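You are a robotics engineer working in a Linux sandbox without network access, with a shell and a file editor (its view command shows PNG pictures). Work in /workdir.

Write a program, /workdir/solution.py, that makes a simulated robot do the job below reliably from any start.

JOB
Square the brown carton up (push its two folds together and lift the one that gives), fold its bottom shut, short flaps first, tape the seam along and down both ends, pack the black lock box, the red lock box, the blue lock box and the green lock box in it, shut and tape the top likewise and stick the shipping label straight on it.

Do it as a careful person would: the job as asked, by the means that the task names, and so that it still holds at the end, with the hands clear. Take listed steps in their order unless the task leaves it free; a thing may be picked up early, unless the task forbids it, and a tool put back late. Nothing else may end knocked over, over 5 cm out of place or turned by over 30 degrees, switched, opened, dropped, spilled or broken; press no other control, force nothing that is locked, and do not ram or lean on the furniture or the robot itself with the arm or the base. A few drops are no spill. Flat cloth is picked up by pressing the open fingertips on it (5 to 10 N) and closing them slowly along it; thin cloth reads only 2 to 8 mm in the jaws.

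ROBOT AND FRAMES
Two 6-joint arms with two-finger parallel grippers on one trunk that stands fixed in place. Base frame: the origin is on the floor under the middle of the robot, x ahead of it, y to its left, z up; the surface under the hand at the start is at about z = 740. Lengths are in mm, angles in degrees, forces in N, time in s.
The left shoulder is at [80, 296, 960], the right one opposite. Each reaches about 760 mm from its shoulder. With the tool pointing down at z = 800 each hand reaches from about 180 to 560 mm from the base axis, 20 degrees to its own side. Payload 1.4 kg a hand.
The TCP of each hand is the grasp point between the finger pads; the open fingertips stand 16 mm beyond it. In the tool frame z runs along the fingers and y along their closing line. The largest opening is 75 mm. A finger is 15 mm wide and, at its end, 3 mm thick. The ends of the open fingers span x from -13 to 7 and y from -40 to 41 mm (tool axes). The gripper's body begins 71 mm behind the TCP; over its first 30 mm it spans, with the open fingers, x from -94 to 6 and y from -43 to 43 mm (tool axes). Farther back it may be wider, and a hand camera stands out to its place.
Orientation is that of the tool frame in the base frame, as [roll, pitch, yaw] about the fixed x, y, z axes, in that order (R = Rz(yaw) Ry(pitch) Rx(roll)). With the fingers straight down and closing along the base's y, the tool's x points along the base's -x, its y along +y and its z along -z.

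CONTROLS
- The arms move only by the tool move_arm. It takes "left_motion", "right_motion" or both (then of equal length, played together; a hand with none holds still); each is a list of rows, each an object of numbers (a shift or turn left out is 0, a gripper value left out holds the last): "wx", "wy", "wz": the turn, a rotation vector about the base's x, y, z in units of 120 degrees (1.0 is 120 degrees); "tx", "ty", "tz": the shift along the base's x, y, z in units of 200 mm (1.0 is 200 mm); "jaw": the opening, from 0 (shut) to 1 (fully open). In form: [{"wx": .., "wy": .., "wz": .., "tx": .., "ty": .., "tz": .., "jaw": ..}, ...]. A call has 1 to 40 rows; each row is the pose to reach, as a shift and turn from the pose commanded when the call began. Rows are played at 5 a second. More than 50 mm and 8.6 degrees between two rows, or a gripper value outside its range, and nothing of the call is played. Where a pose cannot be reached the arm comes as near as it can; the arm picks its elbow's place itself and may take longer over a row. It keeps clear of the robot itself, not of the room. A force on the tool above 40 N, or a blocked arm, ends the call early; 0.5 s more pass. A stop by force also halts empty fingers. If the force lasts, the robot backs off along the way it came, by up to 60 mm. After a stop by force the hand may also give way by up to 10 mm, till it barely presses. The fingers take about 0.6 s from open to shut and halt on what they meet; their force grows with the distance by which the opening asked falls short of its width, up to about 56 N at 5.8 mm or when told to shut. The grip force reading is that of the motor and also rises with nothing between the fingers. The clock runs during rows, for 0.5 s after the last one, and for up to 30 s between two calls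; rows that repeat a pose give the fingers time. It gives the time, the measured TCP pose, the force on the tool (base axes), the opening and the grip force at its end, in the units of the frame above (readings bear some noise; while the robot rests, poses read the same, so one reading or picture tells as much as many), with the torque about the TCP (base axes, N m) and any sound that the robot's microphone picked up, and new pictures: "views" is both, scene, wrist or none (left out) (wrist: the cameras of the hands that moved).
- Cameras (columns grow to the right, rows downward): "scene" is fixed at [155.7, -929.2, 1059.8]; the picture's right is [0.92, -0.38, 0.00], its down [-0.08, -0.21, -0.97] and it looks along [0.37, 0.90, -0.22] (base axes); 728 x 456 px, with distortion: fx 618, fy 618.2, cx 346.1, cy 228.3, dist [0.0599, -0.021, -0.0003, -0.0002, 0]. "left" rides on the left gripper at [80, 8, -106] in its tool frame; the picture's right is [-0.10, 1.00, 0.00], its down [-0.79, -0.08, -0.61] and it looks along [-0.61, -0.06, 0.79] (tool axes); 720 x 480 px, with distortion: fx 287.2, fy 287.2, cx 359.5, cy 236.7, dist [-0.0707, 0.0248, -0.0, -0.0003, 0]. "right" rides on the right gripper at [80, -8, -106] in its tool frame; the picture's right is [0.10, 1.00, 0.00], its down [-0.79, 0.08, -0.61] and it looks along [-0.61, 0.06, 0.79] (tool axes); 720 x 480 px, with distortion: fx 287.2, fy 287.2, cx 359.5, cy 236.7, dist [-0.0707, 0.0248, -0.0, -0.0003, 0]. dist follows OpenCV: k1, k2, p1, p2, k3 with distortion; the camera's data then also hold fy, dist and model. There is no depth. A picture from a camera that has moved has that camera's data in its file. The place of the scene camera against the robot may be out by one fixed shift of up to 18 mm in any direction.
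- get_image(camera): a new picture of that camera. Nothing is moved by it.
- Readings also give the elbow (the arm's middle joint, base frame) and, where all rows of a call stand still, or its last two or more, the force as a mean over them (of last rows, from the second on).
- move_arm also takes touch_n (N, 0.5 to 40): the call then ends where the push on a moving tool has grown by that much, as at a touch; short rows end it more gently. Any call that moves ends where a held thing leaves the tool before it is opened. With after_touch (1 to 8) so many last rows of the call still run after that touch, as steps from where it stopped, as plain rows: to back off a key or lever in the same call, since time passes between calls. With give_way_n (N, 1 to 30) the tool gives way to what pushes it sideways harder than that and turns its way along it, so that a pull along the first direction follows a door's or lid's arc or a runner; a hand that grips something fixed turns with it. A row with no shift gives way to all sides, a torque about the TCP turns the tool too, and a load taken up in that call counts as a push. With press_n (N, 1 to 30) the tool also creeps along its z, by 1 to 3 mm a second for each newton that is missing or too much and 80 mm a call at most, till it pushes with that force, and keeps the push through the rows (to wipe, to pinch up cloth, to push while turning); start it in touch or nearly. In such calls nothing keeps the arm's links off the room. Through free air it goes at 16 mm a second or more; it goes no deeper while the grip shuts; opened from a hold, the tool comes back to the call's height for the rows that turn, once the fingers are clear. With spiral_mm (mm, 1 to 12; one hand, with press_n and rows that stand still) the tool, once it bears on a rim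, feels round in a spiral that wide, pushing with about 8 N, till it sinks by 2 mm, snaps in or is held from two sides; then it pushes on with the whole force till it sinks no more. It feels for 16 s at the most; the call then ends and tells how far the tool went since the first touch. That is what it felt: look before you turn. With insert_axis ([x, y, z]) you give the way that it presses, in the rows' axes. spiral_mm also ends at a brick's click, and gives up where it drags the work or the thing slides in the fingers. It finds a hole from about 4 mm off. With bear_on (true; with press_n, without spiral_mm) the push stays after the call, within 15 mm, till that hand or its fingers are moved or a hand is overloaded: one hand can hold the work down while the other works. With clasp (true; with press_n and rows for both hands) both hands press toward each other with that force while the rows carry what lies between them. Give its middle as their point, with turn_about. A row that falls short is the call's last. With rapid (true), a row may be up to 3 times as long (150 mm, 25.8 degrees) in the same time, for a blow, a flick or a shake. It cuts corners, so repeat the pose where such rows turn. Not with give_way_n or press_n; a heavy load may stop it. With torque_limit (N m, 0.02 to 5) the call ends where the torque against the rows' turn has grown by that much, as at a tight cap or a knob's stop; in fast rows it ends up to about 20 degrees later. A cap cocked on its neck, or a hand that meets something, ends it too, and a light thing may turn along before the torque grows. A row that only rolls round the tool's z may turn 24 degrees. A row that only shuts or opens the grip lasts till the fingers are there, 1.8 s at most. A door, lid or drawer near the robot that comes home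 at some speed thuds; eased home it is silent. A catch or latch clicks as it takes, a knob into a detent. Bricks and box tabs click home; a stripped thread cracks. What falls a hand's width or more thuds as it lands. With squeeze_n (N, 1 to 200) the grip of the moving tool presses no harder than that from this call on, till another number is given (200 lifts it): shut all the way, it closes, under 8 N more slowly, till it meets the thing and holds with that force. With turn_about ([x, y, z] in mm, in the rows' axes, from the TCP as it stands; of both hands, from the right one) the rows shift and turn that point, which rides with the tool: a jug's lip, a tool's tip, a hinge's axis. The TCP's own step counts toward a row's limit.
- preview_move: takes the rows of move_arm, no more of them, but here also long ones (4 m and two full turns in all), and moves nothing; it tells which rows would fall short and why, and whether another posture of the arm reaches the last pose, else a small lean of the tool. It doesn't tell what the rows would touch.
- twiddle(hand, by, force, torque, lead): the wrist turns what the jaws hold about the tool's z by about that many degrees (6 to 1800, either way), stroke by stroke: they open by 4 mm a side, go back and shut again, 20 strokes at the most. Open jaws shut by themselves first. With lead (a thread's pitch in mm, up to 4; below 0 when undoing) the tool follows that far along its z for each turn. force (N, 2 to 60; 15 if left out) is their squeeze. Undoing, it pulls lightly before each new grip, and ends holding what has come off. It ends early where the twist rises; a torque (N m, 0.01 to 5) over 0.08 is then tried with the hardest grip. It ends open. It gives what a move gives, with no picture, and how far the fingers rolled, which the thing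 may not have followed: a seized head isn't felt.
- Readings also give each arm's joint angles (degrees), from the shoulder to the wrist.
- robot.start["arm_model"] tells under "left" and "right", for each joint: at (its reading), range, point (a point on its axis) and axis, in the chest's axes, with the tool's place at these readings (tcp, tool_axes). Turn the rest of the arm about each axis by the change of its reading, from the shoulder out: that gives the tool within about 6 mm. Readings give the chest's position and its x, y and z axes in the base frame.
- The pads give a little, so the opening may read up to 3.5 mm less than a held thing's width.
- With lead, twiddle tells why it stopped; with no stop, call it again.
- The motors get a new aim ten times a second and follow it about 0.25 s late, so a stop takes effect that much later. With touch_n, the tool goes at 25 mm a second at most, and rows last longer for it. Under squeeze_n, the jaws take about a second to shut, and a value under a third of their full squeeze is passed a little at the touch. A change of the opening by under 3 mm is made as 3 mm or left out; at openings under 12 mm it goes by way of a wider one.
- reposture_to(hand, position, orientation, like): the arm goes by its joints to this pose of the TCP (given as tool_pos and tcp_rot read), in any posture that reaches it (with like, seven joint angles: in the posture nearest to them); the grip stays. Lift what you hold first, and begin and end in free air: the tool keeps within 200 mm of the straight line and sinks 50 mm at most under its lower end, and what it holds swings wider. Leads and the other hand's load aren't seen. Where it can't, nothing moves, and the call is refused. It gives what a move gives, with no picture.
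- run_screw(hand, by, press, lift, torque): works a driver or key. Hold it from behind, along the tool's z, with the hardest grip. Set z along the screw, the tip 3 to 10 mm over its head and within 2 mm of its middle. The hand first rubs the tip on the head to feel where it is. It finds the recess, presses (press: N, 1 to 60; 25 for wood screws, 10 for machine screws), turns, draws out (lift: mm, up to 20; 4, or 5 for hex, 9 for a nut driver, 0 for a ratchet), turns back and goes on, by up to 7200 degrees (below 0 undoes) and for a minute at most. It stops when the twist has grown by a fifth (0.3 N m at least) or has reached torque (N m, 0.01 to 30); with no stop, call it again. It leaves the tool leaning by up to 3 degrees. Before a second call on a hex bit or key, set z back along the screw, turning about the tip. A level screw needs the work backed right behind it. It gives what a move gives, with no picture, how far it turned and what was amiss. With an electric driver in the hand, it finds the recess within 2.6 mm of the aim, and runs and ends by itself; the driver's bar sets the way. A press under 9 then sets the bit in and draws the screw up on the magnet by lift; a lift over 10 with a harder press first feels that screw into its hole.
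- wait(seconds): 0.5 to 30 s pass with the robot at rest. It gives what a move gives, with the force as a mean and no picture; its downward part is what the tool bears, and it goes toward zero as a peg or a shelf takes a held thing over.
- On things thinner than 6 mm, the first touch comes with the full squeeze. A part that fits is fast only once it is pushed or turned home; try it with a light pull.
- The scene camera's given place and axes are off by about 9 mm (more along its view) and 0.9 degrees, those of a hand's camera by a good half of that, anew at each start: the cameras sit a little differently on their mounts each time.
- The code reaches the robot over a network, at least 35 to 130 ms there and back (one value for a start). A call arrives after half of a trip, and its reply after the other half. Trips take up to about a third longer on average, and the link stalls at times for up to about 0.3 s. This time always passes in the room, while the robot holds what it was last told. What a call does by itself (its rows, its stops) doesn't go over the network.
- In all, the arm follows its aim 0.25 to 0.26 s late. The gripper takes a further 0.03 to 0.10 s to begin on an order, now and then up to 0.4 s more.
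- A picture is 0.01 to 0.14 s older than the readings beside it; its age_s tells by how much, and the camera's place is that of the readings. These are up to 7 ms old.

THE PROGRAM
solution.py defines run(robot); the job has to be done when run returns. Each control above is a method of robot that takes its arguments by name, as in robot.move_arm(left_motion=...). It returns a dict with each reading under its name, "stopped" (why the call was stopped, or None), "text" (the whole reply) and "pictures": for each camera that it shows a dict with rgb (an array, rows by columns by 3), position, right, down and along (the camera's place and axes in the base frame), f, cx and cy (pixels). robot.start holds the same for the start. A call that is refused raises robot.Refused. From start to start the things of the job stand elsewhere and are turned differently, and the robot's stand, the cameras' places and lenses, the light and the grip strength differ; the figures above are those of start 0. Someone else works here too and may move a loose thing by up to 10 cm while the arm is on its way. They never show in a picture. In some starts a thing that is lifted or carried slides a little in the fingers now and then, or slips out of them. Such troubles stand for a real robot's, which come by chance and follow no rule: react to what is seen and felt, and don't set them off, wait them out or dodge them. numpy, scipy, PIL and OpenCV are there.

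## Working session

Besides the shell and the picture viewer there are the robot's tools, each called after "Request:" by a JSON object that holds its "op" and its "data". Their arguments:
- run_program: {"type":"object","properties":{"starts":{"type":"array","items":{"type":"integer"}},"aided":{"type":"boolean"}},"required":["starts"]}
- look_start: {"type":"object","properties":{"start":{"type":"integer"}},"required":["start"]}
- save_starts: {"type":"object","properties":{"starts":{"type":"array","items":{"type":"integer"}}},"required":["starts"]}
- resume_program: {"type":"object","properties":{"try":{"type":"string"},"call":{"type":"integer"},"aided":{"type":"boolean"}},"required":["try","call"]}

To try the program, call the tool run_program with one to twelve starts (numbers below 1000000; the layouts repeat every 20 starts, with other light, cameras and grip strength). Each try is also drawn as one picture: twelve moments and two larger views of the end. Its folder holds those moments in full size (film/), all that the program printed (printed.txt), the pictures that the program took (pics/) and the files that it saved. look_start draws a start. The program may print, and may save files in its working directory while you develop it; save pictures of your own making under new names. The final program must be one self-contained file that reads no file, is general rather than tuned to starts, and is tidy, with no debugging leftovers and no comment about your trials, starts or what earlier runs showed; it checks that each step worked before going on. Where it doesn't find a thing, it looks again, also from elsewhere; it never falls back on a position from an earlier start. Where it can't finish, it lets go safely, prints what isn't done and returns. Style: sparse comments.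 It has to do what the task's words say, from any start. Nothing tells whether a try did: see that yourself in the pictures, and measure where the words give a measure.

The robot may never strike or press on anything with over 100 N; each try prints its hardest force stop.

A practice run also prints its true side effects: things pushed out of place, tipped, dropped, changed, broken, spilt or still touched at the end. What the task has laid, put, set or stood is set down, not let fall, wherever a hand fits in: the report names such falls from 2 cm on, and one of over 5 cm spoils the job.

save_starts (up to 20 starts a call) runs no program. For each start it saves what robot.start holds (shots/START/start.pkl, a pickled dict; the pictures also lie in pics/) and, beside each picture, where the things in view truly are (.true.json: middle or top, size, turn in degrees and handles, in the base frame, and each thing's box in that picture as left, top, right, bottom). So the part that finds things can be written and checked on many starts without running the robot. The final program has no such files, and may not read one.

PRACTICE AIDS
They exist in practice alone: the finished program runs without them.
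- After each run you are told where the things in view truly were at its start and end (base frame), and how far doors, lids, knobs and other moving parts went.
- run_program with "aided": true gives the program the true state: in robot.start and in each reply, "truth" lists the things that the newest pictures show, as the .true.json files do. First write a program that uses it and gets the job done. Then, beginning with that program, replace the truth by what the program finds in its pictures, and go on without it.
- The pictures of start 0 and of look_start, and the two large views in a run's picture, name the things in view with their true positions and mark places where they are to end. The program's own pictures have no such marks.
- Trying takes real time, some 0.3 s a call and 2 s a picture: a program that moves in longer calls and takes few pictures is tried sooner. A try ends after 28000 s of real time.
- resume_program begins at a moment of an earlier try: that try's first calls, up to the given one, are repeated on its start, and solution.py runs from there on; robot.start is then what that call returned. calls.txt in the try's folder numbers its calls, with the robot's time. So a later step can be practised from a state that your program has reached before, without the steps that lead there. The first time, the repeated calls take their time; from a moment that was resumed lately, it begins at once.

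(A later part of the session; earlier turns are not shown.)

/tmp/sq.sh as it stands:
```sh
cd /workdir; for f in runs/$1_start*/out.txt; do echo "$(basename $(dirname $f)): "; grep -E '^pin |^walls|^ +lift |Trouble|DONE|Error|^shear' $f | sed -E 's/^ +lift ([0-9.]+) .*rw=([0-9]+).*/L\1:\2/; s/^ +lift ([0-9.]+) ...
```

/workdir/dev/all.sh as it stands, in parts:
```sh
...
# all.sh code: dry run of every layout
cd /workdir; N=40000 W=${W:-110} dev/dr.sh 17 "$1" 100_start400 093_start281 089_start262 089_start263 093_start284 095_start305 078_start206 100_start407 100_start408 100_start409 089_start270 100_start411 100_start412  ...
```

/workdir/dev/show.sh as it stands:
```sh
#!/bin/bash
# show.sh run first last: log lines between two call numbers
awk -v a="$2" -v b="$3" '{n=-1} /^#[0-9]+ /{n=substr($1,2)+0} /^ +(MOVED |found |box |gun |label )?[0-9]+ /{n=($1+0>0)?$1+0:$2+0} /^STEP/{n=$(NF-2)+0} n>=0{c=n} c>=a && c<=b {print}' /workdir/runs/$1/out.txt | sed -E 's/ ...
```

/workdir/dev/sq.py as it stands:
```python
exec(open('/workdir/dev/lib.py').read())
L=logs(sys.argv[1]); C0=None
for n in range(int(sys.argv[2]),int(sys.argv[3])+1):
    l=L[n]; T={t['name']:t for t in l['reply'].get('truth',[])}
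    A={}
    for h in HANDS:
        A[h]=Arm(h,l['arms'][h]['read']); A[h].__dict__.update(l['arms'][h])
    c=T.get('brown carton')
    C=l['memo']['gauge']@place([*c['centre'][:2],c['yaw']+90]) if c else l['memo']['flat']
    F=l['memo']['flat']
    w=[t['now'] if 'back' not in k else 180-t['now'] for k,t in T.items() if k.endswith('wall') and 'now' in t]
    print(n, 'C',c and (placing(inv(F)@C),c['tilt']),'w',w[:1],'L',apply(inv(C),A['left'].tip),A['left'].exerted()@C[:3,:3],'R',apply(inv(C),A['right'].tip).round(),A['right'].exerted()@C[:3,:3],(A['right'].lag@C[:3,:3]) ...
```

Request:
{"op": "run_program", "data": {"starts": [412,400,411,407,413,403], "aided": true}}

```text
start 412: the program ran to its end; ended at 169 s after 57 calls; force stops 0; side effects: none; picture: runs/101_start412/film.png
truly, at the start (base frame, mm): brown carton middle [413.0, -37.0, 742.0], turned -66.0 degrees; black lock box middle [361.0, 239.0, 758.0], turned 33.0 degrees; brown carton inside top [377.0, -53.0, 818.0], turned -66.0 degrees; red lock box middle [391.0, 420.0, 758.0], turned 7.0 degrees; blue lock box middle [494.0, 169.0, 758.0], turned 152.0 degrees; green lock box middle [568.0, 338.0, 758.0], turned -69.0 degrees; shipping label middle [673.0, 209.0, 815.0], turned -86.0 degrees; brown carton left bottom flap middle [326.0, -37.0, 748.0], turned to 0.0 degrees (shut 90.0, open 0.0); brown carton front bottom flap middle [336.0, -70.0, 742.0], turned to 0.0 degrees (shut 90.0, open 0.0); brown carton left wall middle [399.0, -5.0, 748.0], turned to 2.0 degrees (shut 90.0, open 0.0); brown carton back bottom flap middle [396.0, -208.0, 751.0], turned to 0.0 degrees (shut 90.0, open 0.0); brown carton left top flap middle [472.0, 27.0, 748.0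], turned to 0.0 degrees (shut 90.0, open 0.0); brown carton front top flap middle [490.0, -3.0, 742.0], turned to 0.0 degrees (shut 90.0, open 0.0); brown carton back wall middle [473.0, -174.0, 751.0], turned to 178.0 degrees (shut 90.0, open 0.0); brown carton back top flap middle [550.0, -141.0, 751.0], turned to 0.0 degrees (shut 90.0, open 0.0); label feeder middle [699.0, 211.0, 777.0], turned -86.0 degrees
truly, at the end (base frame, mm): brown carton middle [446.0, -45.0, 742.0], turned -74.0 degrees; black lock box middle [361.0, 239.0, 758.0], turned 33.0 degrees; red lock box middle [391.0, 420.0, 758.0], turned 7.0 degrees; blue lock box middle [495.0, 170.0, 758.0], turned 152.0 degrees; green lock box middle [568.0, 338.0, 758.0], turned -69.0 degrees; shipping label middle [673.0, 209.0, 815.0], turned -86.0 degrees; brown carton back bottom flap middle [365.0, -68.0, 895.0], turned to 0.0 degrees (shut 90.0, open 0.0); brown carton back wall middle [446.0, -45.0, 895.0], turned to 89.8 degrees (shut 90.0, open 0.0); brown carton back top flap middle [526.0, -21.0, 895.0], turned to 0.0 degrees (shut 90.0, open 0.0); brown carton left bottom flap middle [338.0, 40.0, 819.0], turned to -0.0 degrees (shut 90.0, open 0.0); brown carton left wall middle [414.0, 62.0, 819.0], turned to 90.2 degrees (shut 90.0, open 0.0); brown carton right bottom flap middle [401.0, -175.0, 819.0], turned to -0.0 degrees (shut 90.0, open 0.0); brown carton left top flap middle [491.0, 84.0, 819.0], turned to 1.4 degrees (shut 90.0, open 0.0); brown carton right wall middle [477.0, -152.0, 819.0], turned to 90.2 degrees (shut 90.0, open 0.0); brown carton front bottom flap middle [366.0, -69.0, 742.0], turned to -0.0 degrees (shut 90.0, open 0.0); brown carton right top flap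 middle [554.0, -130.0, 818.0], turned to -0.0 degrees (shut 90.0, open 0.0)
truly, parts that move: brown carton left bottom flap turns from 90 (shut) to 0 (open) degrees: 0 at the start, 0 to 0 on the way, -0 at the end; brown carton front bottom flap turns from 90 (shut) to 0 (open) degrees: 0 at the start, 0 to 0.4 on the way, -0 at the end; brown carton left wall turns from 90 (shut) to 0 (open) degrees: 2 at the start, 2 to 134.2 on the way, 90.2 at the end; brown carton back bottom flap turns from 90 (shut) to 0 (open) degrees: 0 at the start, 0 to 0 on the way, 0 at the end; brown carton left top flap turns from 90 (shut) to 0 (open) degrees: 0 at the start, 0 to 1.4 on the way, 1.4 at the end; brown carton front top flap turns from 90 (shut) to 0 (open) degrees: 0 at the start, 0 to 0 on the way, 0 at the end; brown carton back wall turns from 90 (shut) to 0 (open) degrees: 178 at the start, 45.8 to 178 on the way, 89.8 at the end; brown carton back top flap turns from 90 (shut) to 0 (open) degrees: 0 at the start, 0 to 0 on the way, 0 at the end

start 400: the program ran to its end; ended at 156 s after 47 calls; force stops 0; side effects: none; picture: runs/101_start400/film.png
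truly, at the start (base frame, mm): brown carton middle [415.0, -91.0, 742.0], turned -110.0 degrees; black lock box middle [336.0, 121.0, 758.0], turned -149.0 degrees; brown carton inside top [378.0, -78.0, 818.0], turned -110.0 degrees; red lock box middle [314.0, 288.0, 758.0], turned 158.0 degrees; blue lock box middle [522.0, 112.0, 758.0], turned 165.0 degrees; green lock box middle [478.0, 234.0, 758.0], turned -9.0 degrees; shipping label middle [679.0, 115.0, 815.0], turned -83.0 degrees; brown carton front bottom flap middle [336.0, -63.0, 742.0], turned to 0.0 degrees (shut 90.0, open 0.0); brown carton left bottom flap middle [352.0, -31.0, 748.0], turned to 0.0 degrees (shut 90.0, open 0.0); brown carton back bottom flap middle [286.0, -204.0, 751.0], turned to 0.0 degrees (shut 90.0, open 0.0); brown carton left wall middle [427.0, -58.0, 748.0], turned to 2.0 degrees (shut 90.0, open 0.0); brown carton back wall middle [365.0, -232.0, 751.0], turned to 178.0 degrees (shut 90.0, open 0.0); brown carton right bottom flap middle [278.0, -239.0, 744.0], turned to -0.0 degrees (shut 90.0, open 0.0); brown carton right wall middle [353.0, -266.0, 744.0], turned to 2.0 degrees (shut 90.0, open 0.0); brown carton left top flap middle [502.0, -85.0, 748.0], turned to 0.0 degrees (shut 90.0, open 0.0); brown carton front top flap middle [494.0, -120.0, 742.0], turned to 0.0 degrees (shut 90.0, open 0.0)
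truly, at the end (base frame, mm): brown carton middle [472.0, -55.0, 742.0], turned -109.0 degrees; black lock box middle [336.0, 121.0, 758.0], turned -149.0 degrees; red lock box middle [314.0, 288.0, 758.0], turned 158.0 degrees; blue lock box middle [523.0, 113.0, 758.0], turned 164.0 degrees; green lock box middle [478.0, 234.0, 758.0], turned -9.0 degrees; shipping label middle [679.0, 115.0, 815.0], turned -83.0 degrees; brown carton back bottom flap middle [392.0, -29.0, 895.0], turned to 0.0 degrees (shut 90.0, open 0.0); brown carton back wall middle [472.0, -56.0, 895.0], turned to 90.6 degrees (shut 90.0, open 0.0); brown carton back top flap middle [551.0, -83.0, 896.0], turned to -1.3 degrees (shut 90.0, open 0.0); brown carton left bottom flap middle [432.0, 76.0, 819.0], turned to 0.4 degrees (shut 90.0, open 0.0); brown carton right bottom flap middle [360.0, -135.0, 819.0], turned to -0.0 degrees (shut 90.0, open 0.0); brown carton right wall middle [436.0, -161.0, 819.0], turned to 89.4 degrees (shut 90.0, open 0.0); brown carton left wall middle [508.0, 50.0, 819.0], turned to 89.4 degrees (shut 90.0, open 0.0); brown carton front bottom flap middle [393.0, -28.0, 742.0], turned to -0.0 degrees (shut 90.0, open 0.0); brown carton right top flap middle [511.0, -187.0, 818.0], turned to -0.0 degrees (shut 90.0, open 0.0); brown carton left top flap middle [583.0, 24.0, 819.0], turned to 1.3 degrees (shut 90.0, open 0.0)
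truly, parts that move: brown carton front bottom flap turns from 90 (shut) to 0 (open) degrees: 0 at the start, -0.1 to 1.7 on the way, -0 at the end; brown carton left bottom flap turns from 90 (shut) to 0 (open) degrees: 0 at the start, 0 to 0.4 on the way, 0.4 at the end; brown carton back bottom flap turns from 90 (shut) to 0 (open) degrees: 0 at the start, 0 to 0 on the way, 0 at the end; brown carton left wall turns from 90 (shut) to 0 (open) degrees: 2 at the start, 2 to 89.6 on the way, 89.4 at the end; brown carton back wall turns from 90 (shut) to 0 (open) degrees: 178 at the start, 46.3 to 178 on the way, 90.6 at the end; brown carton right bottom flap turns from 90 (shut) to 0 (open) degrees: -0 at the start, -0 to -0 on the way, -0 at the end; brown carton right wall turns from 90 (shut) to 0 (open) degrees: 2 at the start, 2 to 133.7 on the way, 89.4 at the end; brown carton left top flap turns from 90 (shut) to 0 (open) degrees: 0 at the start, 0 to 1.3 on the way, 1.3 at the end

start 411: the program ran to its end; ended at 469 s after 170 calls; force stops 0; side effects: none; picture: runs/101_start411/film.png
truly, at the start (base frame, mm): brown carton middle [377.0, -212.0, 742.0], turned -144.0 degrees; black lock box middle [431.0, 20.0, 758.0], turned 5.0 degrees; brown carton inside top [354.0, -180.0, 818.0], turned -144.0 degrees; red lock box middle [531.0, 108.0, 758.0], turned -102.0 degrees; blue lock box middle [521.0, -86.0, 758.0], turned -52.0 degrees; green lock box middle [702.0, 43.0, 758.0], turned 33.0 degrees; shipping label middle [709.0, -85.0, 815.0], turned -144.0 degrees; brown carton front bottom flap middle [328.0, -145.0, 742.0], turned to 0.0 degrees (shut 90.0, open 0.0); brown carton left bottom flap middle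 [358.0, -127.0, 748.0], turned to 0.0 degrees (shut 90.0, open 0.0); brown carton back bottom flap middle [207.0, -233.0, 751.0], turned to 0.0 degrees (shut 90.0, open 0.0); brown carton left wall middle [405.0, -191.0, 748.0], turned to 2.0 degrees (shut 90.0, open 0.0); brown carton back wall middle [256.0, -301.0, 751.0], turned to 178.0 degrees (shut 90.0, open 0.0); brown carton right bottom flap middle [181.0, -257.0, 744.0], turned to -0.0 degrees (shut 90.0, open 0.0); brown carton left top flap middle [453.0, -256.0, 748.0], turned to 0.0 degrees (shut 90.0, open 0.0); brown carton front top flap middle [427.0, -280.0, 742.0], turned to 0.0 degrees (shut 90.0, open 0.0); brown carton back top flap middle [306.0, -369.0, 751.0], turned to 0.0 degrees (shut 90.0, open 0.0)
truly, at the end (base frame, mm): brown carton middle [517.0, -33.0, 742.0], turned -127.0 degrees; black lock box middle [652.0, 142.0, 758.0], turned -20.0 degrees; red lock box middle [310.0, -361.0, 758.0], turned 100.0 degrees; blue lock box middle [583.0, 239.0, 758.0], turned 0.0 degrees; green lock box middle [713.0, 61.0, 758.0], turned 37.0 degrees; shipping label middle [709.0, -85.0, 815.0], turned -144.0 degrees; brown carton back bottom flap middle [453.0, 21.0, 895.0], turned to 0.1 degrees (shut 90.0, open 0.0); brown carton back wall middle [520.0, -29.0, 895.0], turned to 88.2 degrees (shut 90.0, open 0.0); brown carton right bottom flap middle [388.0, -73.0, 819.0], turned to -0.0 degrees (shut 90.0, open 0.0); brown carton back top flap middle [587.0, -78.0, 896.0], turned to -0.9 degrees (shut 90.0, open 0.0); brown carton right wall middle [452.0, -120.0, 819.0], turned to 91.8 degrees (shut 90.0, open 0.0); brown carton left bottom flap middle [521.0, 107.0, 819.0], turned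 to -0.0 degrees (shut 90.0, open 0.0); brown carton right top flap middle [516.0, -168.0, 819.0], turned to -0.0 degrees (shut 90.0, open 0.0); brown carton left wall middle [585.0, 59.0, 819.0], turned to 91.8 degrees (shut 90.0, open 0.0); brown carton front bottom flap middle [450.0, 17.0, 742.0], turned to -0.1 degrees (shut 90.0, open 0.0); brown carton left top flap middle [649.0, 11.0, 819.0], turned to 1.3 degrees (shut 90.0, open 0.0)
truly, parts that move: brown carton front bottom flap turns from 90 (shut) to 0 (open) degrees: 0 at the start, -0.1 to 0.9 on the way, -0.1 at the end; brown carton left bottom flap turns from 90 (shut) to 0 (open) degrees: 0 at the start, 0 to 0 on the way, -0 at the end; brown carton back bottom flap turns from 90 (shut) to 0 (open) degrees: 0 at the start, 0 to 0.1 on the way, 0.1 at the end; brown carton left wall turns from 90 (shut) to 0 (open) degrees: 2 at the start, 2 to 135 on the way, 91.8 at the end; brown carton back wall turns from 90 (shut) to 0 (open) degrees: 178 at the start, 45 to 178 on the way, 88.2 at the end; brown carton right bottom flap turns from 90 (shut) to 0 (open) degrees: -0 at the start, -0 to -0 on the way, -0 at the end; brown carton left top flap turns from 90 (shut) to 0 (open) degrees: 0 at the start, 0 to 1.3 on the way, 1.3 at the end; brown carton front top flap turns from 90 (shut) to 0 (open) degrees: 0 at the start, 0 to 0 on the way, 0 at the end

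start 407: the program ran to its end; ended at 130 s after 37 calls; force stops 0; side effects: none; picture: runs/101_start407/film.png
truly, at the start (base frame, mm): brown carton middle [523.0, -95.0, 742.0], turned -87.0 degrees; black lock box middle [445.0, 103.0, 758.0], turned -2.0 degrees; brown carton inside top [483.0, -97.0, 818.0], turned -87.0 degrees; red lock box middle [380.0, 206.0, 758.0], turned 46.0 degrees; blue lock box middle [571.0, 100.0, 758.0], turned 88.0 degrees; green lock box middle [486.0, 235.0, 758.0], turned 84.0 degrees; shipping label middle [693.0, 87.0, 815.0], turned -74.0 degrees; brown carton left bottom flap middle [441.0, -64.0, 748.0], turned to 0.0 degrees (shut 90.0, open 0.0); brown carton front bottom flap middle [439.0, -100.0, 742.0], turned to 0.0 degrees (shut 90.0, open 0.0); brown carton back bottom flap middle [448.0, -249.0, 751.0], turned to 0.0 degrees (shut 90.0, open 0.0); brown carton left wall middle [520.0, -60.0, 748.0], turned to 2.0 degrees (shut 90.0, open 0.0); brown carton right bottom flap middle [454.0, -284.0, 744.0], turned to -0.0 degrees (shut 90.0, open 0.0); brown carton back wall middle [532.0, -244.0, 751.0], turned to 178.0 degrees (shut 90.0, open 0.0); brown carton right wall middle [534.0, -280.0, 744.0], turned to 2.0 degrees (shut 90.0, open 0.0); brown carton left top flap middle [600.0, -55.0, 748.0], turned to 0.0 degrees (shut 90.0, open 0.0); brown carton front top flap middle [606.0, -90.0, 742.0], turned to 0.0 degrees (shut 90.0, open 0.0)
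truly, at the end (base frame, mm): brown carton middle [526.0, -93.0, 742.0], turned -87.0 degrees; black lock box middle [445.0, 103.0, 758.0], turned -2.0 degrees; red lock box middle [380.0, 206.0, 758.0], turned 46.0 degrees; blue lock box middle [570.0, 102.0, 758.0], turned 88.0 degrees; green lock box middle [486.0, 235.0, 758.0], turned 84.0 degrees; shipping label middle [693.0, 87.0, 815.0], turned -74.0 degrees; brown carton back bottom flap middle [442.0, -93.0, 895.0], turned to 0.0 degrees (shut 90.0, open 0.0); brown carton back wall middle [526.0, -88.0, 895.0], turned to 88.3 degrees (shut 90.0, open 0.0); brown carton left bottom flap middle [439.0, 16.0, 819.0], turned to 0.4 degrees (shut 90.0, open 0.0); brown carton right bottom flap middle [453.0, -207.0, 819.0], turned to -0.0 degrees (shut 90.0, open 0.0); brown carton left wall middle [519.0, 21.0, 819.0], turned to 91.7 degrees (shut 90.0, open 0.0); brown carton right wall middle [532.0, -202.0, 819.0], turned to 91.7 degrees (shut 90.0, open 0.0); brown carton back top flap middle [609.0, -83.0, 895.0], turned to -0.0 degrees (shut 90.0, open 0.0); brown carton left top flap middle [599.0, 25.0, 819.0], turned to 1.4 degrees (shut 90.0, open 0.0); brown carton right top flap middle [612.0, -198.0, 819.0], turned to -0.0 degrees (shut 90.0, open 0.0); brown carton front bottom flap middle [442.0, -98.0, 742.0], turned to -0.0 degrees (shut 90.0, open 0.0)
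truly, parts that move: brown carton left bottom flap turns from 90 (shut) to 0 (open) degrees: 0 at the start, 0 to 0.4 on the way, 0.4 at the end; brown carton front bottom flap turns from 90 (shut) to 0 (open) degrees: 0 at the start, -0.1 to 1.2 on the way, -0 at the end; brown carton back bottom flap turns from 90 (shut) to 0 (open) degrees: 0 at the start, 0 to 0 on the way, 0 at the end; brown carton left wall turns from 90 (shut) to 0 (open) degrees: 2 at the start, 2 to 91.8 on the way, 91.7 at the end; brown carton right bottom flap turns from 90 (shut) to 0 (open) degrees: -0 at the start, -0 to -0 on the way, -0 at the end; brown carton back wall turns from 90 (shut) to 0 (open) degrees: 178 at the start, 45 to 178 on the way, 88.3 at the end; brown carton right wall turns from 90 (shut) to 0 (open) degrees: 2 at the start, 2 to 135 on the way, 91.7 at the end; brown carton left top flap turns from 90 (shut) to 0 (open) degrees: 0 at the start, 0 to 1.4 on the way, 1.4 at the end

start 413: the program ran to its end; ended at 225 s after 84 calls; force stops 0; side effects: none; picture: runs/101_start413/film.png
truly, at the start (base frame, mm): brown carton middle [470.0, -135.0, 742.0], turned -104.0 degrees; black lock box middle [527.0, 198.0, 758.0], turned -124.0 degrees; brown carton inside top [432.0, -125.0, 818.0], turned -104.0 degrees; red lock box middle [322.0, 85.0, 758.0], turned 173.0 degrees; blue lock box middle [528.0, 54.0, 758.0], turned 11.0 degrees; green lock box middle [340.0, 259.0, 758.0], turned -106.0 degrees; shipping label middle [650.0, 90.0, 815.0], turned -87.0 degrees; brown carton front bottom flap middle [389.0, -115.0, 742.0], turned to 0.0 degrees (shut 90.0, open 0.0); brown carton left bottom flap middle [401.0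, -82.0, 748.0], turned to 0.0 degrees (shut 90.0, open 0.0); brown carton back bottom flap middle [353.0, -260.0, 751.0], turned to 0.0 degrees (shut 90.0, open 0.0); brown carton right bottom flap middle [349.0, -295.0, 744.0], turned to -0.0 degrees (shut 90.0, open 0.0); brown carton left wall middle [479.0, -101.0, 748.0], turned to 2.0 degrees (shut 90.0, open 0.0); brown carton back wall middle [435.0, -280.0, 751.0], turned to 178.0 degrees (shut 90.0, open 0.0); brown carton right wall middle [426.0, -315.0, 744.0], turned to 2.0 degrees (shut 90.0, open 0.0); brown carton left top flap middle [556.0, -120.0, 748.0], turned to 0.0 degrees (shut 90.0, open 0.0); brown carton front top flap middle [552.0, -155.0, 742.0], turned to 0.0 degrees (shut 90.0, open 0.0)
truly, at the end (base frame, mm): brown carton middle [477.0, -133.0, 742.0], turned -105.0 degrees; black lock box middle [527.0, 198.0, 758.0], turned -124.0 degrees; red lock box middle [322.0, 85.0, 758.0], turned 173.0 degrees; blue lock box middle [408.0, 162.0, 758.0], turned -80.0 degrees; green lock box middle [340.0, 259.0, 758.0], turned -106.0 degrees; shipping label middle [650.0, 90.0, 815.0], turned -87.0 degrees; brown carton back bottom flap middle [396.0, -111.0, 895.0], turned to 0.0 degrees (shut 90.0, open 0.0); brown carton back wall middle [477.0, -133.0, 895.0], turned to 89.9 degrees (shut 90.0, open 0.0); brown carton left bottom flap middle [429.0, -4.0, 819.0], turned to 0.4 degrees (shut 90.0, open 0.0); brown carton right bottom flap middle [370.0, -220.0, 819.0], turned to -0.0 degrees (shut 90.0, open 0.0); brown carton right wall middle [447.0, -241.0, 819.0], turned to 90.1 degrees (shut 90.0, open 0.0); brown carton back top flap middle [557.0, -155.0, 895.0], turned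 to 0.0 degrees (shut 90.0, open 0.0); brown carton left wall middle [506.0, -25.0, 819.0], turned to 90.1 degrees (shut 90.0, open 0.0); brown carton right top flap middle [524.0, -262.0, 819.0], turned to -0.0 degrees (shut 90.0, open 0.0); brown carton front bottom flap middle [396.0, -111.0, 742.0], turned to 0.0 degrees (shut 90.0, open 0.0); brown carton left top flap middle [583.0, -46.0, 819.0], turned to 0.0 degrees (shut 90.0, open 0.0)
truly, parts that move: brown carton front bottom flap turns from 90 (shut) to 0 (open) degrees: 0 at the start, 0 to 0.5 on the way, 0 at the end; brown carton left bottom flap turns from 90 (shut) to 0 (open) degrees: 0 at the start, 0 to 0.5 on the way, 0.4 at the end; brown carton back bottom flap turns from 90 (shut) to 0 (open) degrees: 0 at the start, 0 to 0 on the way, 0 at the end; brown carton right bottom flap turns from 90 (shut) to 0 (open) degrees: -0 at the start, -0 to -0 on the way, -0 at the end; brown carton left wall turns from 90 (shut) to 0 (open) degrees: 2 at the start, 2 to 133.9 on the way, 90.1 at the end; brown carton back wall turns from 90 (shut) to 0 (open) degrees: 178 at the start, 46.1 to 178 on the way, 89.9 at the end; brown carton right wall turns from 90 (shut) to 0 (open) degrees: 2 at the start, 2 to 133.9 on the way, 90.1 at the end; brown carton left top flap turns from 90 (shut) to 0 (open) degrees: 0 at the start, 0 to 0 on the way, 0 at the end

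start 403: the program ran to its end; ended at 272 s after 94 calls; force stops 0; side effects: none; picture: runs/101_start403/film.png
truly, at the start (base frame, mm): brown carton middle [449.0, -12.0, 742.0], turned -90.0 degrees; black lock box middle [455.0, 172.0, 758.0], turned 76.0 degrees; brown carton inside top [410.0, -12.0, 818.0], turned -90.0 degrees; red lock box middle [367.0, 295.0, 758.0], turned 22.0 degrees; blue lock box middle [587.0, 175.0, 758.0], turned -74.0 degrees; green lock box middle [517.0, 300.0, 758.0], turned -6.0 degrees; shipping label middle [691.0, 159.0, 815.0], turned -93.0 degrees; brown carton front bottom flap middle [366.0, -11.0, 742.0], turned to 0.0 degrees (shut 90.0, open 0.0); brown carton left bottom flap middle [370.0, 24.0, 748.0], turned to 0.0 degrees (shut 90.0, open 0.0); brown carton back bottom flap middle [365.0, -161.0, 751.0], turned to 0.0 degrees (shut 90.0, open 0.0); brown carton right bottom flap middle [368.0, -196.0, 744.0], turned to -0.0 degrees (shut 90.0, open 0.0); brown carton left wall middle [450.0, 23.0, 748.0], turned to 2.0 degrees (shut 90.0, open 0.0); brown carton back wall middle [449.0, -162.0, 751.0], turned to 178.0 degrees (shut 90.0, open 0.0); brown carton right wall middle [448.0, -197.0, 744.0], turned to 2.0 degrees (shut 90.0, open 0.0); brown carton left top flap middle [530.0, 23.0, 748.0], turned to 0.0 degrees (shut 90.0, open 0.0); brown carton front top flap middle [533.0, -12.0, 742.0], turned to 0.0 degrees (shut 90.0, open 0.0)
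truly, at the end (base frame, mm): brown carton middle [472.0, -26.0, 742.0], turned -86.0 degrees; black lock box middle [435.0, 218.0, 758.0], turned 0.0 degrees; red lock box middle [367.0, 295.0, 758.0], turned 22.0 degrees; blue lock box middle [437.0, 391.0, 758.0], turned 139.0 degrees; green lock box middle [517.0, 300.0, 758.0], turned -6.0 degrees; shipping label middle [694.0, 158.0, 827.0], turned -93.0 degrees; brown carton back bottom flap middle [389.0, -30.0, 895.0], turned to 0.0 degrees (shut 90.0, open 0.0); brown carton back wall middle [472.0, -24.0, 895.0], turned to 89.4 degrees (shut 90.0, open 0.0); brown carton back top flap middle [556.0, -17.0, 895.0], turned to 0.0 degrees (shut 90.0, open 0.0); brown carton left bottom flap middle [384.0, 81.0, 819.0], turned to 0.0 degrees (shut 90.0, open 0.0); brown carton left wall middle [463.0, 87.0, 819.0], turned to 90.6 degrees (shut 90.0, open 0.0); brown carton right bottom flap middle [401.0, -142.0, 819.0], turned to -0.0 degrees (shut 90.0, open 0.0); brown carton right wall middle [481.0, -136.0, 819.0], turned to 90.6 degrees (shut 90.0, open 0.0); brown carton left top flap middle [543.0, 93.0, 819.0], turned to 0.2 degrees (shut 90.0, open 0.0); brown carton front bottom flap middle [389.0, -32.0, 742.0], turned to -0.0 degrees (shut 90.0, open 0.0); brown carton right top flap middle [561.0, -130.0, 819.0], turned to -0.1 degrees (shut 90.0, open 0.0)
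truly, parts that move: brown carton front bottom flap turns from 90 (shut) to 0 (open) degrees: 0 at the start, -0.1 to 1.3 on the way, -0 at the end; brown carton left bottom flap turns from 90 (shut) to 0 (open) degrees: 0 at the start, 0 to 0.3 on the way, 0 at the end; brown carton back bottom flap turns from 90 (shut) to 0 (open) degrees: 0 at the start, 0 to 0 on the way, 0 at the end; brown carton right bottom flap turns from 90 (shut) to 0 (open) degrees: -0 at the start, -0 to -0 on the way, -0 at the end; brown carton left wall turns from 90 (shut) to 0 (open) degrees: 2 at the start, 2 to 90.7 on the way, 90.6 at the end; brown carton back wall turns from 90 (shut) to 0 (open) degrees: 178 at the start, 45.7 to 178 on the way, 89.4 at the end; brown carton right wall turns from 90 (shut) to 0 (open) degrees: 2 at the start, 2 to 134.3 on the way, 90.6 at the end; brown carton left top flap turns from 90 (shut) to 0 (open) degrees: 0 at the start, 0 to 0.2 on the way, 0.2 at the end
```

```bash
cd /workdir; bash /tmp/sq.sh 101; sed -i "s#100_start#101_start#" /tmp/pin.py; python3 /tmp/pin.py
```

```text
101_start400: 
pin 4.5 2.0 3.1 [-114.8 37.5 5. ]|L5:32|walls [457.9 -92.8 -18.3 -31.6] 0.89 1266 57.0 (4.6, 2.1)|walls [479.4 -57.5 -18.7 -0.7] 0.91 1753 89.6 (6.2, 2.5)|shear -0.6|DONE 47 156.1|
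101_start403: 
pin 4.5 0.8 2.3 [-114.1 67.4 3.1]|L5:31|walls [449.9 -49.9 -1.8 -30.8] 0.88 1144 56.7 (1.0, 1.7)|walls [455.8 -65.3 -1.4 -47.1] 0.29 590 14.5 (5.3, 1.2)|pin 4.5 1.4 2.7 [-114.1 69. 4. ]|L5:32|walls [478.4 -67.6 5.4 -31.4] 0.75 984 55.4 (8.1, 1.6)|walls [477.7 -24.4 4.4 0.3] 0.93 1572 90.7 (11.2, 0.6)|shear 0.6|DONE 94 271.9|
101_start407: 
pin 4.5 2.7 2.7 [-114.5 37.7 5.4]|L5:30|walls [ 528.8 -137.1 2.3 -34.2] 0.81 1493 53.7 (2.1, 2.0)|walls [526.4 -90.4 4.3 2. ] 0.9 1698 91.8 (3.0, 0.1)|shear 1.7|DONE 37 130.0|
101_start411: 
pin 4.5 1.6 2.5 [-113.1 38.4 4. ]|L5:0|L6.5:0|L8:29|walls [478.4 -67.3 -38. -34.1] 0.78 1317 53.8 (6.5, 3.0)|walls [512.5 -26.4 -36.3 3.6] 0.7 1290 91.9 (3.4, 1.4)|shear 0.8|DONE 170 469.0|
101_start412: 
pin 4.5 1.8 0.9 [-112.6 43.5 2.7]|pin 5.4 1.0 3.1 [-112.2 45. 4.1]|L5:29|walls [455.2 -86.6 15.9 -33.4] 0.94 1213 54.7 (2.7, 1.0)|walls [450.8 -43.5 16.3 -0.7] 0.92 1813 90.3 (9.4, 0.6)|shear 0.2|DONE 57 169.4|
101_start413: 
pin 4.5 3.1 -0.4 [-116.6 43.5 2.7]|pin 5.4 2.8 -0.3 [-117.8 43. 2.6]|pin 6.3 3.3 6.6 [-112.8 39.7 9.9]|pin 5.5 2.9 7.3 [-112.2 39.6 10.2]|pin 4.7 3.0 1.6 [-114.9 41.1 4.6]|L5:31|walls [ 463.3 -173.9 -15.3 -32.2] 0.87 1063 56.2 (2.4, 1.8)|walls [ 477.3 -134.1 -14.2 -0.8] 0.86 1264 90.1 (5.0, 0.8)|shear 0.1|DONE 84 225.4|
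400 34 tip [-116.7   33.5    6.7] [-116.5   31.2    5. ] z [0.57, -0.26, -0.78] moved [ 3.2 -0.1] [ 3.2 -0.1] [0.0, 2.0, -0.1]
403 24 tip [-117.3   63.     7.5] [-119.1   63.4    3.1] z [0.57, -0.14, -0.81] moved [4. 0.] [4. 0.] [0.3, 2.0, -0.1]
403 81 tip [-118.4   65.1    6.3] [-118.    64.4    4. ] z [0.57, -0.13, -0.81] moved [2.  0.9] [2.  0.9] [0.0, 2.1, -0.0]
407 24 tip [-114.7   37.5    8.9] [-116.4   35.9    5.4] z [0.7, -0.11, -0.71] moved [ 1.  -0.1] [ 2.  -0.1] [0.4, 2.0, -0.1]
412 35 tip [-122.    38.6    2. ] [-120.5   37.1    2.7] z [0.56, 0.18, -0.81] moved [ 6.3 -0.1] [ 6.3 -0.1] [0.0, 2.0, 0.0]
412 44 tip [-116.7   42.4    3.7] [-115.6   39.4    4.1] z [0.58, 0.04, -0.81] moved [ 1.9 -0.6] [2.2 0.4] [-0.0, 2.0, -0.0]
413 44 tip [-116.9   32.     9.1] [-120.6   35.3    2.6] z [0.56, -0.25, -0.79] moved [2.9 0.7] [2.9 0.7] [0.0, 2.0, -0.0]
413 53 tip [-115.3   34.3   11.7] [-114.8   33.7    9.9] z [0.57, -0.26, -0.78] moved [0. 0.] [0. 0.] [0.5, 2.0, -0.0]
413 62 tip [-114.8   33.8   10.5] [-114.    34.2   10.2] z [0.58, -0.26, -0.77] moved [0. 0.] [0. 0.] [0.5, 2.0, -0.0]
413 71 tip [-117.    31.5    9.4] [-118.9   32.8    4.6] z [0.57, -0.25, -0.78] moved [0. 0.] [0. 0.] [0.4, 2.0, -0.0]
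```

```bash
cd /workdir; ls dev/*.py dev/*.sh | head -80; cat dev/final.sh; cat dev/build.sh; wc -l dev/*.py | tail -80 | head -5
```

```text
dev/all.sh
dev/boxes.py
dev/build.sh
dev/bx.py
dev/camerr.py
dev/chk.py
dev/chk2.py
dev/core.py
dev/core_old.py
dev/dr.sh
dev/dry.py
dev/e1.py
dev/e10.py
dev/e11.py
dev/e12.py
dev/e13.py
dev/e14.py
dev/e15.py
dev/e16.py
dev/e17.py
dev/e18.py
dev/e19.py
dev/e2.py
dev/e20.py
dev/e21.py
dev/e22.py
dev/e23.py
dev/e24.py
dev/e25.py
dev/e26.py
dev/e27.py
dev/e28.py
dev/e29.py
dev/e3.py
dev/e30.py
dev/e31.py
dev/e32.py
dev/e33.py
dev/e4.py
dev/e40.py
dev/e41.py
dev/e42.py
dev/e43.py
dev/e44.py
dev/e45.py
dev/e46.py
dev/e5.py
dev/e50.py
dev/e51.py
dev/e52.py
dev/e53.py
dev/e54.py
dev/e55.py
dev/e56.py
dev/e57.py
dev/e58.py
dev/e59.py
dev/e6.py
dev/e7.py
dev/e8.py
dev/e9.py
dev/e_cal.py
dev/ed.py
dev/final.sh
dev/find.py
dev/fit1.py
dev/fold.py
dev/fold_old.py
dev/fr.py
dev/gun.py
dev/job.py
dev/job_clasp_old.py
dev/kin0.py
dev/kp.py
dev/label.py
dev/lag.py
dev/last.sh
dev/lay.py
dev/lg.py
dev/lib.py
#!/bin/bash
cd /workdir/dev
{ cat <<'H'
"""Squares up a flat carton, folds and tapes its bottom, packs four lock boxes, shuts and tapes the top and labels it."""
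H
cat core.py vision.py sight.py space.py motion.py find.py boxes.py job.py gun.py fold.py pack.py label.py main.py | grep -v '# dev$'
cat <<'T'


def run(robot):
    Packer(robot).work_through()
T
} > ../solution.py
python3 -m py_compile ../solution.py && wc ../solution.py
#!/bin/bash
cd /workdir/dev; cat core.py vision.py sight.py space.py motion.py find.py boxes.py job.py gun.py fold.py pack.py label.py main.py rig.py "$@" > ../solution.py; python3 -m py_compile ../solution.py
    25 dev/e4.py
    14 dev/e40.py
    19 dev/e41.py
    25 dev/e42.py
    12 dev/e43.py
```

```bash
cd /workdir; grep -n "MOVED" runs/101_start403/out.txt | grep -i label | head; dev/show.sh 101_start403 17 94 | cut -c1-220 | head -120
```

```text
STEP 1 making room 17 80.7 23
work [440 -135 39] 100.0 7.89
STEP 2 squaring the carton up 17 80.7 23
square [449.5 -10.3 0.4] 48 ([0.57, -0.14, -0.81], 70) 15 8 40
 flat fits [(array([451., -11., -0]), 0.88, 1192, 11.0)]
 found 18 brown carton [450.9 -11.3 -0.1] [(0.88, 1192)] err [0.9 -0.4 -0.3] 
skim left 0.8 6.57
pin 4.5 0.8 2.3 [-114.1 67.4 3.1]
skim right 0.1 1.31
 lift 5 [-1.2 4.6 0.5] [0.4 -1.2 -1.9] K [451 -80.6 783.3] yaw -4.0 z [-1.0, 0.07, -0.0] rw=31
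walls [449.9 -49.9 -1.8 -30.8] 0.88 1144 56.7 (1.07, 1.70)
 MOVED 33 brown carton [3 32 -1] -5 0
 MOVED 33 black lock box [0 13 0] 7 0
walls [455.8 -65.3 -1.4 -47.1] 0.29 590 14.59 (5.37, 1.29)
 flat fits [(array([460., 26., -6]), 0.95, 2506, 40.0)]
 found 37 brown carton [459.6 26 -6] [(0.35, 747), (0.54, 1162), (0.45, 969), (0.19, 439), (0.4, 811)] err [0.8 2.9 -0.2] 
square [459.6 26 -6] 48 ([0.57, -0.14, -0.81], 40) 24 12 40
square [466.5 -33.7 4] 39 ([0.57, -0.28, -0.77], 40) 45 25 41
square [454.5 -33.7 4] 38 ([0.57, -0.14, -0.81], 70) 25 15 47
move black left 30.0 0 [435 215 0]
 found 39 black lock box [455.4 183.5 83] [(0.82, 212), (1.0, 260), (0.45, 117)] err [0.1 -2.6 -0.2] 
 close [-0.2 -0.7 1.7] 1.0 260
 in hand black [1.7 -0 -1.2] [0.2 -0.8 -0] 1.0 150
 box 42 black 54.7 ('err', array([0.3, -0.1, 1.7]), 0.1, 0) F [-0 -0.4 -0]
 in hand black [-0.4 0.6 -1.2] [-0.1 -0.9 -0] 1.0 165
 box 43 black 54.7 ('err', array([0.1, -2.5, 0.6]), -0.2, 0) F [0.1 -0.3 -1.6]
 found 47 black lock box [435.8 217 -0.4] [(1.0, 260)] err [0.6 -2 -0.6] 
move blue left 22.47 0 [435 390 -40]
 found 49 blue lock box [588.9 174.3 106.1] [(1.0, 260)] err [0.6 -3.3 -0] 
 close [-0 -0.3 2.7] 1.0 260
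 MOVED 50 blue lock box [20 23 0] -1 0
move blue left 21.77 0 [435 390 -40]
 found 54 blue lock box [609.5 197.6 105.7] [(1.0, 235)] err [1.2 -3 0.5] 
move blue left 25.04 0 [435 390 -40]
 found 56 blue lock box [609.8 197.4 105.1] [(0.98, 256)] err [1.5 -3.2 -0.1] 
 close [0 -0.3 2.7] 0.98 255
 in hand blue [2.4 -0.1 -0.6] [0 -2.7 -0] 1.0 180
 box 59 blue 54.6 ('err', array([2 , -0.1, 1.9]), 0.2, 0) F [-0.4 0.4 0.1]
 in hand blue [0.8 0.7 -1.1] [-0.3 -3.2 -0.2] 1.0 185
 box 60 blue 54.6 ('err', array([-2.1, -0.6, 1.5]), -0.0, 0) F [0.4 -0.6 0.7]
 found 64 blue lock box [436.2 389.4 -40.5] [(1.0, 260)] err [-0.4 -2.6 0.3] 
square [466.5 -33.7 4] 39 ([0.57, -0.28, -0.77], 40) 45 25 41
square [466.5 -33.7 4] 39 ([0.57, -0.28, -0.77], 40) 45 25 41
 flat fits [(array([458., 24., -6]), 0.93, 2173, 40.0)]
 found 65 brown carton [458.1 23.9 -5.7] [(0.5, 987), (0.46, 943), (0.43, 872), (0.33, 676), (0.25, 501)] err [-0.7 0.8 0.1] 
drag carton [458.1 23.9 -5.7] [466.5 -33.7 4] right 15.0 120 0 0 [0 -75 8]
 MOVED 71 brown carton [9 -53 0] 9 0
 flat fits [(array([465., -31., 4]), 0.94, 2021, 11.0)]
 found 74 brown carton [464.6 -31.5 4.5] [(0.94, 2021)] err [-3.5 -1.7 1.3] 
square [464.6 -31.5 4.5] 33 ([0.57, -0.14, -0.81], 70) 42 23 54
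 flat fits [(array([468., -30., 4]), 0.92, 1208, 11.0)]
 found 75 brown carton [468 -30.3 3.8] [(0.92, 1208)] err [-0 -0.5 0.6] 
skim left 1.4 6.73
pin 4.5 1.4 2.7 [-114.1 69 4]
skim right 1.5 2.14
 lift 5 [-0.9 4.4 -0.3] [3.4 -2.5 -3.2] K [473.2 -93.9 786] yaw -2.1 z [-1.0, 0.02, 0.09] rw=32
walls [478.4 -67.6 5.4 -31.4] 0.75 984 55.40 (8.13, 1.63)
walls [477.7 -24.4 4.4 0.3] 0.93 1572 90.7 (11.21, 0.67)
shear 0.65
DONE 94 271.9
```

```bash
cd /workdir; ls runs/101_start403; python3 dev/sq.py 101_start403 18 38 | cut -c1-200; grep -n -i "label" runs/101_start403/*.txt | head
```

```text
c001_left.png
c001_right.png
c002_left.png
c002_right.png
c003_left.png
c003_right.png
c004_left.png
c004_right.png
c005_left.png
c005_right.png
c006_left.png
c006_right.png
c007_left.png
c007_right.png
c008_left.png
c008_right.png
c009_left.png
c009_right.png
c010_left.png
c010_right.png
c011_left.png
c011_right.png
c012_left.png
c012_right.png
c013_left.png
c013_right.png
c014_left.png
c014_right.png
c015_left.png
c015_right.png
c016_right.png
c018_left.png
c018_right.png
c032_left.png
c032_right.png
c035_left.png
c035_right.png
c037_left.png
c037_right.png
c039_left.png
c042_left.png
c043_left.png
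c047_left.png
c049_left.png
c054_left.png
c056_left.png
c059_left.png
c060_left.png
c064_left.png
c065_left.png
c065_right.png
c074_left.png
c074_right.png
c075_left.png
c075_right.png
c089_left.png
c089_right.png
c092_left.png
c092_right.png
c094_left.png
c094_right.png
calls.txt
film
film.png
log2.pkl
out.txt
pics
printed.txt
shots.pkl
solution.py
18 C (array([ 0.4, -0.6, -0.2]), 0) w [2.0] L [-137.3   71.7   79.6] [ 0.4 -0.2 -0.4] R [ -13. -269.   94.] [-0.  -0.  -0.8] [-1. -0. -1.]
19 C (array([-0.9,  0.4,  0.3]), 0) w [2.0] L [-136.1   71.     5.3] [ 1.3 -0.1 -1.9] R [ -13. -269.   94.] [-0.1 -0.  -0.7] [-1. -0. -1.]
20 C (array([-0.9,  0.4,  0.3]), 0) w [2.0] L [-138.7   71.8    0.8] [  2.5  -0.3 -10.1] R [ -13. -269.   94.] [-0.1 -0.  -0.8] [-2. -0. -1.]
21 C (array([-0.9,  0.4,  0.3]), 0) w [2.0] L [-138.3   73.2    6.6] [ 0.8  0.  -0.6] R [ -13. -269.   94.] [-0.1 -0.  -0.8] [-2. -0. -1.]
22 C (array([-0.9,  0.4,  0.3]), 0) w [2.0] L [-135.9   69.     6.6] [ 0.4  0.4 -0.7] R [ -13. -269.   94.] [-0.1 -0.  -0.8] [-2. -0. -1.]
23 C (array([ 3.1,  0.4, -1.7]), 0) w [2.0] L [-117.3   63.     7.5] [ 0.   0.4 -0. ] R [  -7. -269.   94.] [-0.1 -0.  -0.8] [-2. -0. -1.]
24 C (array([ 3.1,  0.4, -1.7]), 0) w [2.0] L [-119.1   63.4    3.1] [  2.5   0.3 -14.8] R [  -7. -269.   94.] [-0.1 -0.  -0.8] [-2. -0. -1.]
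25 C (array([ 3.1,  0.4, -1.7]), 0) w [2.0] L [-119.1   63.5    3.1] [  2.7   0.3 -15. ] R [ -11. -270.    8.] [ 0.1 -0.  -1.1] [ 1. -0. -3.]
26 C (array([ 3.1,  0.4, -1.7]), 0) w [2.0] L [-119.1   63.5    3.1] [  2.7   0.3 -15. ] R [ -11. -271.    0.] [-0.1  0.  -5.8] [ 1.  0. -0.]
27 C (array([ 3.1,  0.4, -1.7]), 0) w [2.0] L [-119.1   63.5    3.1] [  2.7   0.3 -15. ] R [ -13. -271.    3.] [ 0.2 -0.2  1.2] [ 3. -0.  3.]
28 C (array([ 3.1,  0.4, -1.7]), 0) w [2.0] L [-119.1   63.5    3.1] [  2.7   0.3 -15. ] R [  -9. -271.    1.] [-0.2 -0.1  0.2] [-1. -0.  0.]
29 C (array([ 3.1,  0.4, -1.7]), 0) w [2.0] L [-118.5   64.1    3.4] [  3.3  -2.5 -14.7] R [ -11. -264.    2.] [-1.7  4.5 -0.4] [ 1. -1. -0.]
30 C (array([ 3.1,  0.4, -1.7]), 0) w [6.1] L [-118.6   64.2    3.4] [  3.3  -2.5 -14.8] R [ -11. -263.   13.] [-1.6  4.4  1.2] [ 1. -1.  1.]
31 C (array([ 3.1,  0.4, -1.7]), 1) w [31.3] L [-118.6   64.2    3.4] [  3.3  -2.5 -14.8] R [ -11. -243.   76.] [-1.4  4.6  0.5] [ 0. -1. -2.]
32 C (array([ 5.1,  2.4, -0.7]), 1) w [56.7] L [-119.6   63.9    2.8] [  3.3  -2.5 -14.7] R [ -15. -197.  125.] [-0.5  2.   1. ] [-3.  6.  3.]
33 C (array([ 7.9, 34.5, -5.7]), 0) w [14.599999999999994] L [-125.5   20.2    1.8] [  3.4  -2.  -14.4] R [-19. -49.  99.] [-0.2 -0.1 -0.4] [1. 2. 2.]
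34 C (array([ 7.9, 34.5, -5.7]), 0) w [14.599999999999994] L [-125.5   20.2    1.8] [  3.4  -2.  -14.4] R [-19. -49.  99.] [-0.2 -0.2 -0.2] [1. 2. 2.]
35 C (array([ 7.9, 34.5, -5.7]), 0) w [14.599999999999994] L [-125.4   20.3    1.8] [  3.3  -2.  -14.2] R [  -1. -226.  125.] [0.1 0.2 0.1] [1. 2. 3.]
36 C (array([ 7.9, 34.5, -5.7]), 0) w [14.599999999999994] L [-160.5   30.6   60.4] [-0.1 -0.3  0.1] R [  -2. -226.  164.] [-0.1 -0.   1. ] [1. 2. 4.]
37 C (array([ 7.9, 34.5, -5.7]), 0) w [14.599999999999994] L [-93.1  -2.3 281.6] [ 0.1 -0.1 -0.5] R [ -69. -154.  269.] [-0.2 -0.7  1.1] [1. 0. 3.]
38 C (array([-0.4, -3. ,  0.2]), 0) w [14.6] L [-243.8  283.1  234.3] [ 0.1  0.1 -0. ] R [-177. -371.  233.] [-0.2 -0.5  1.5] [ 1. -2.  1.]
```

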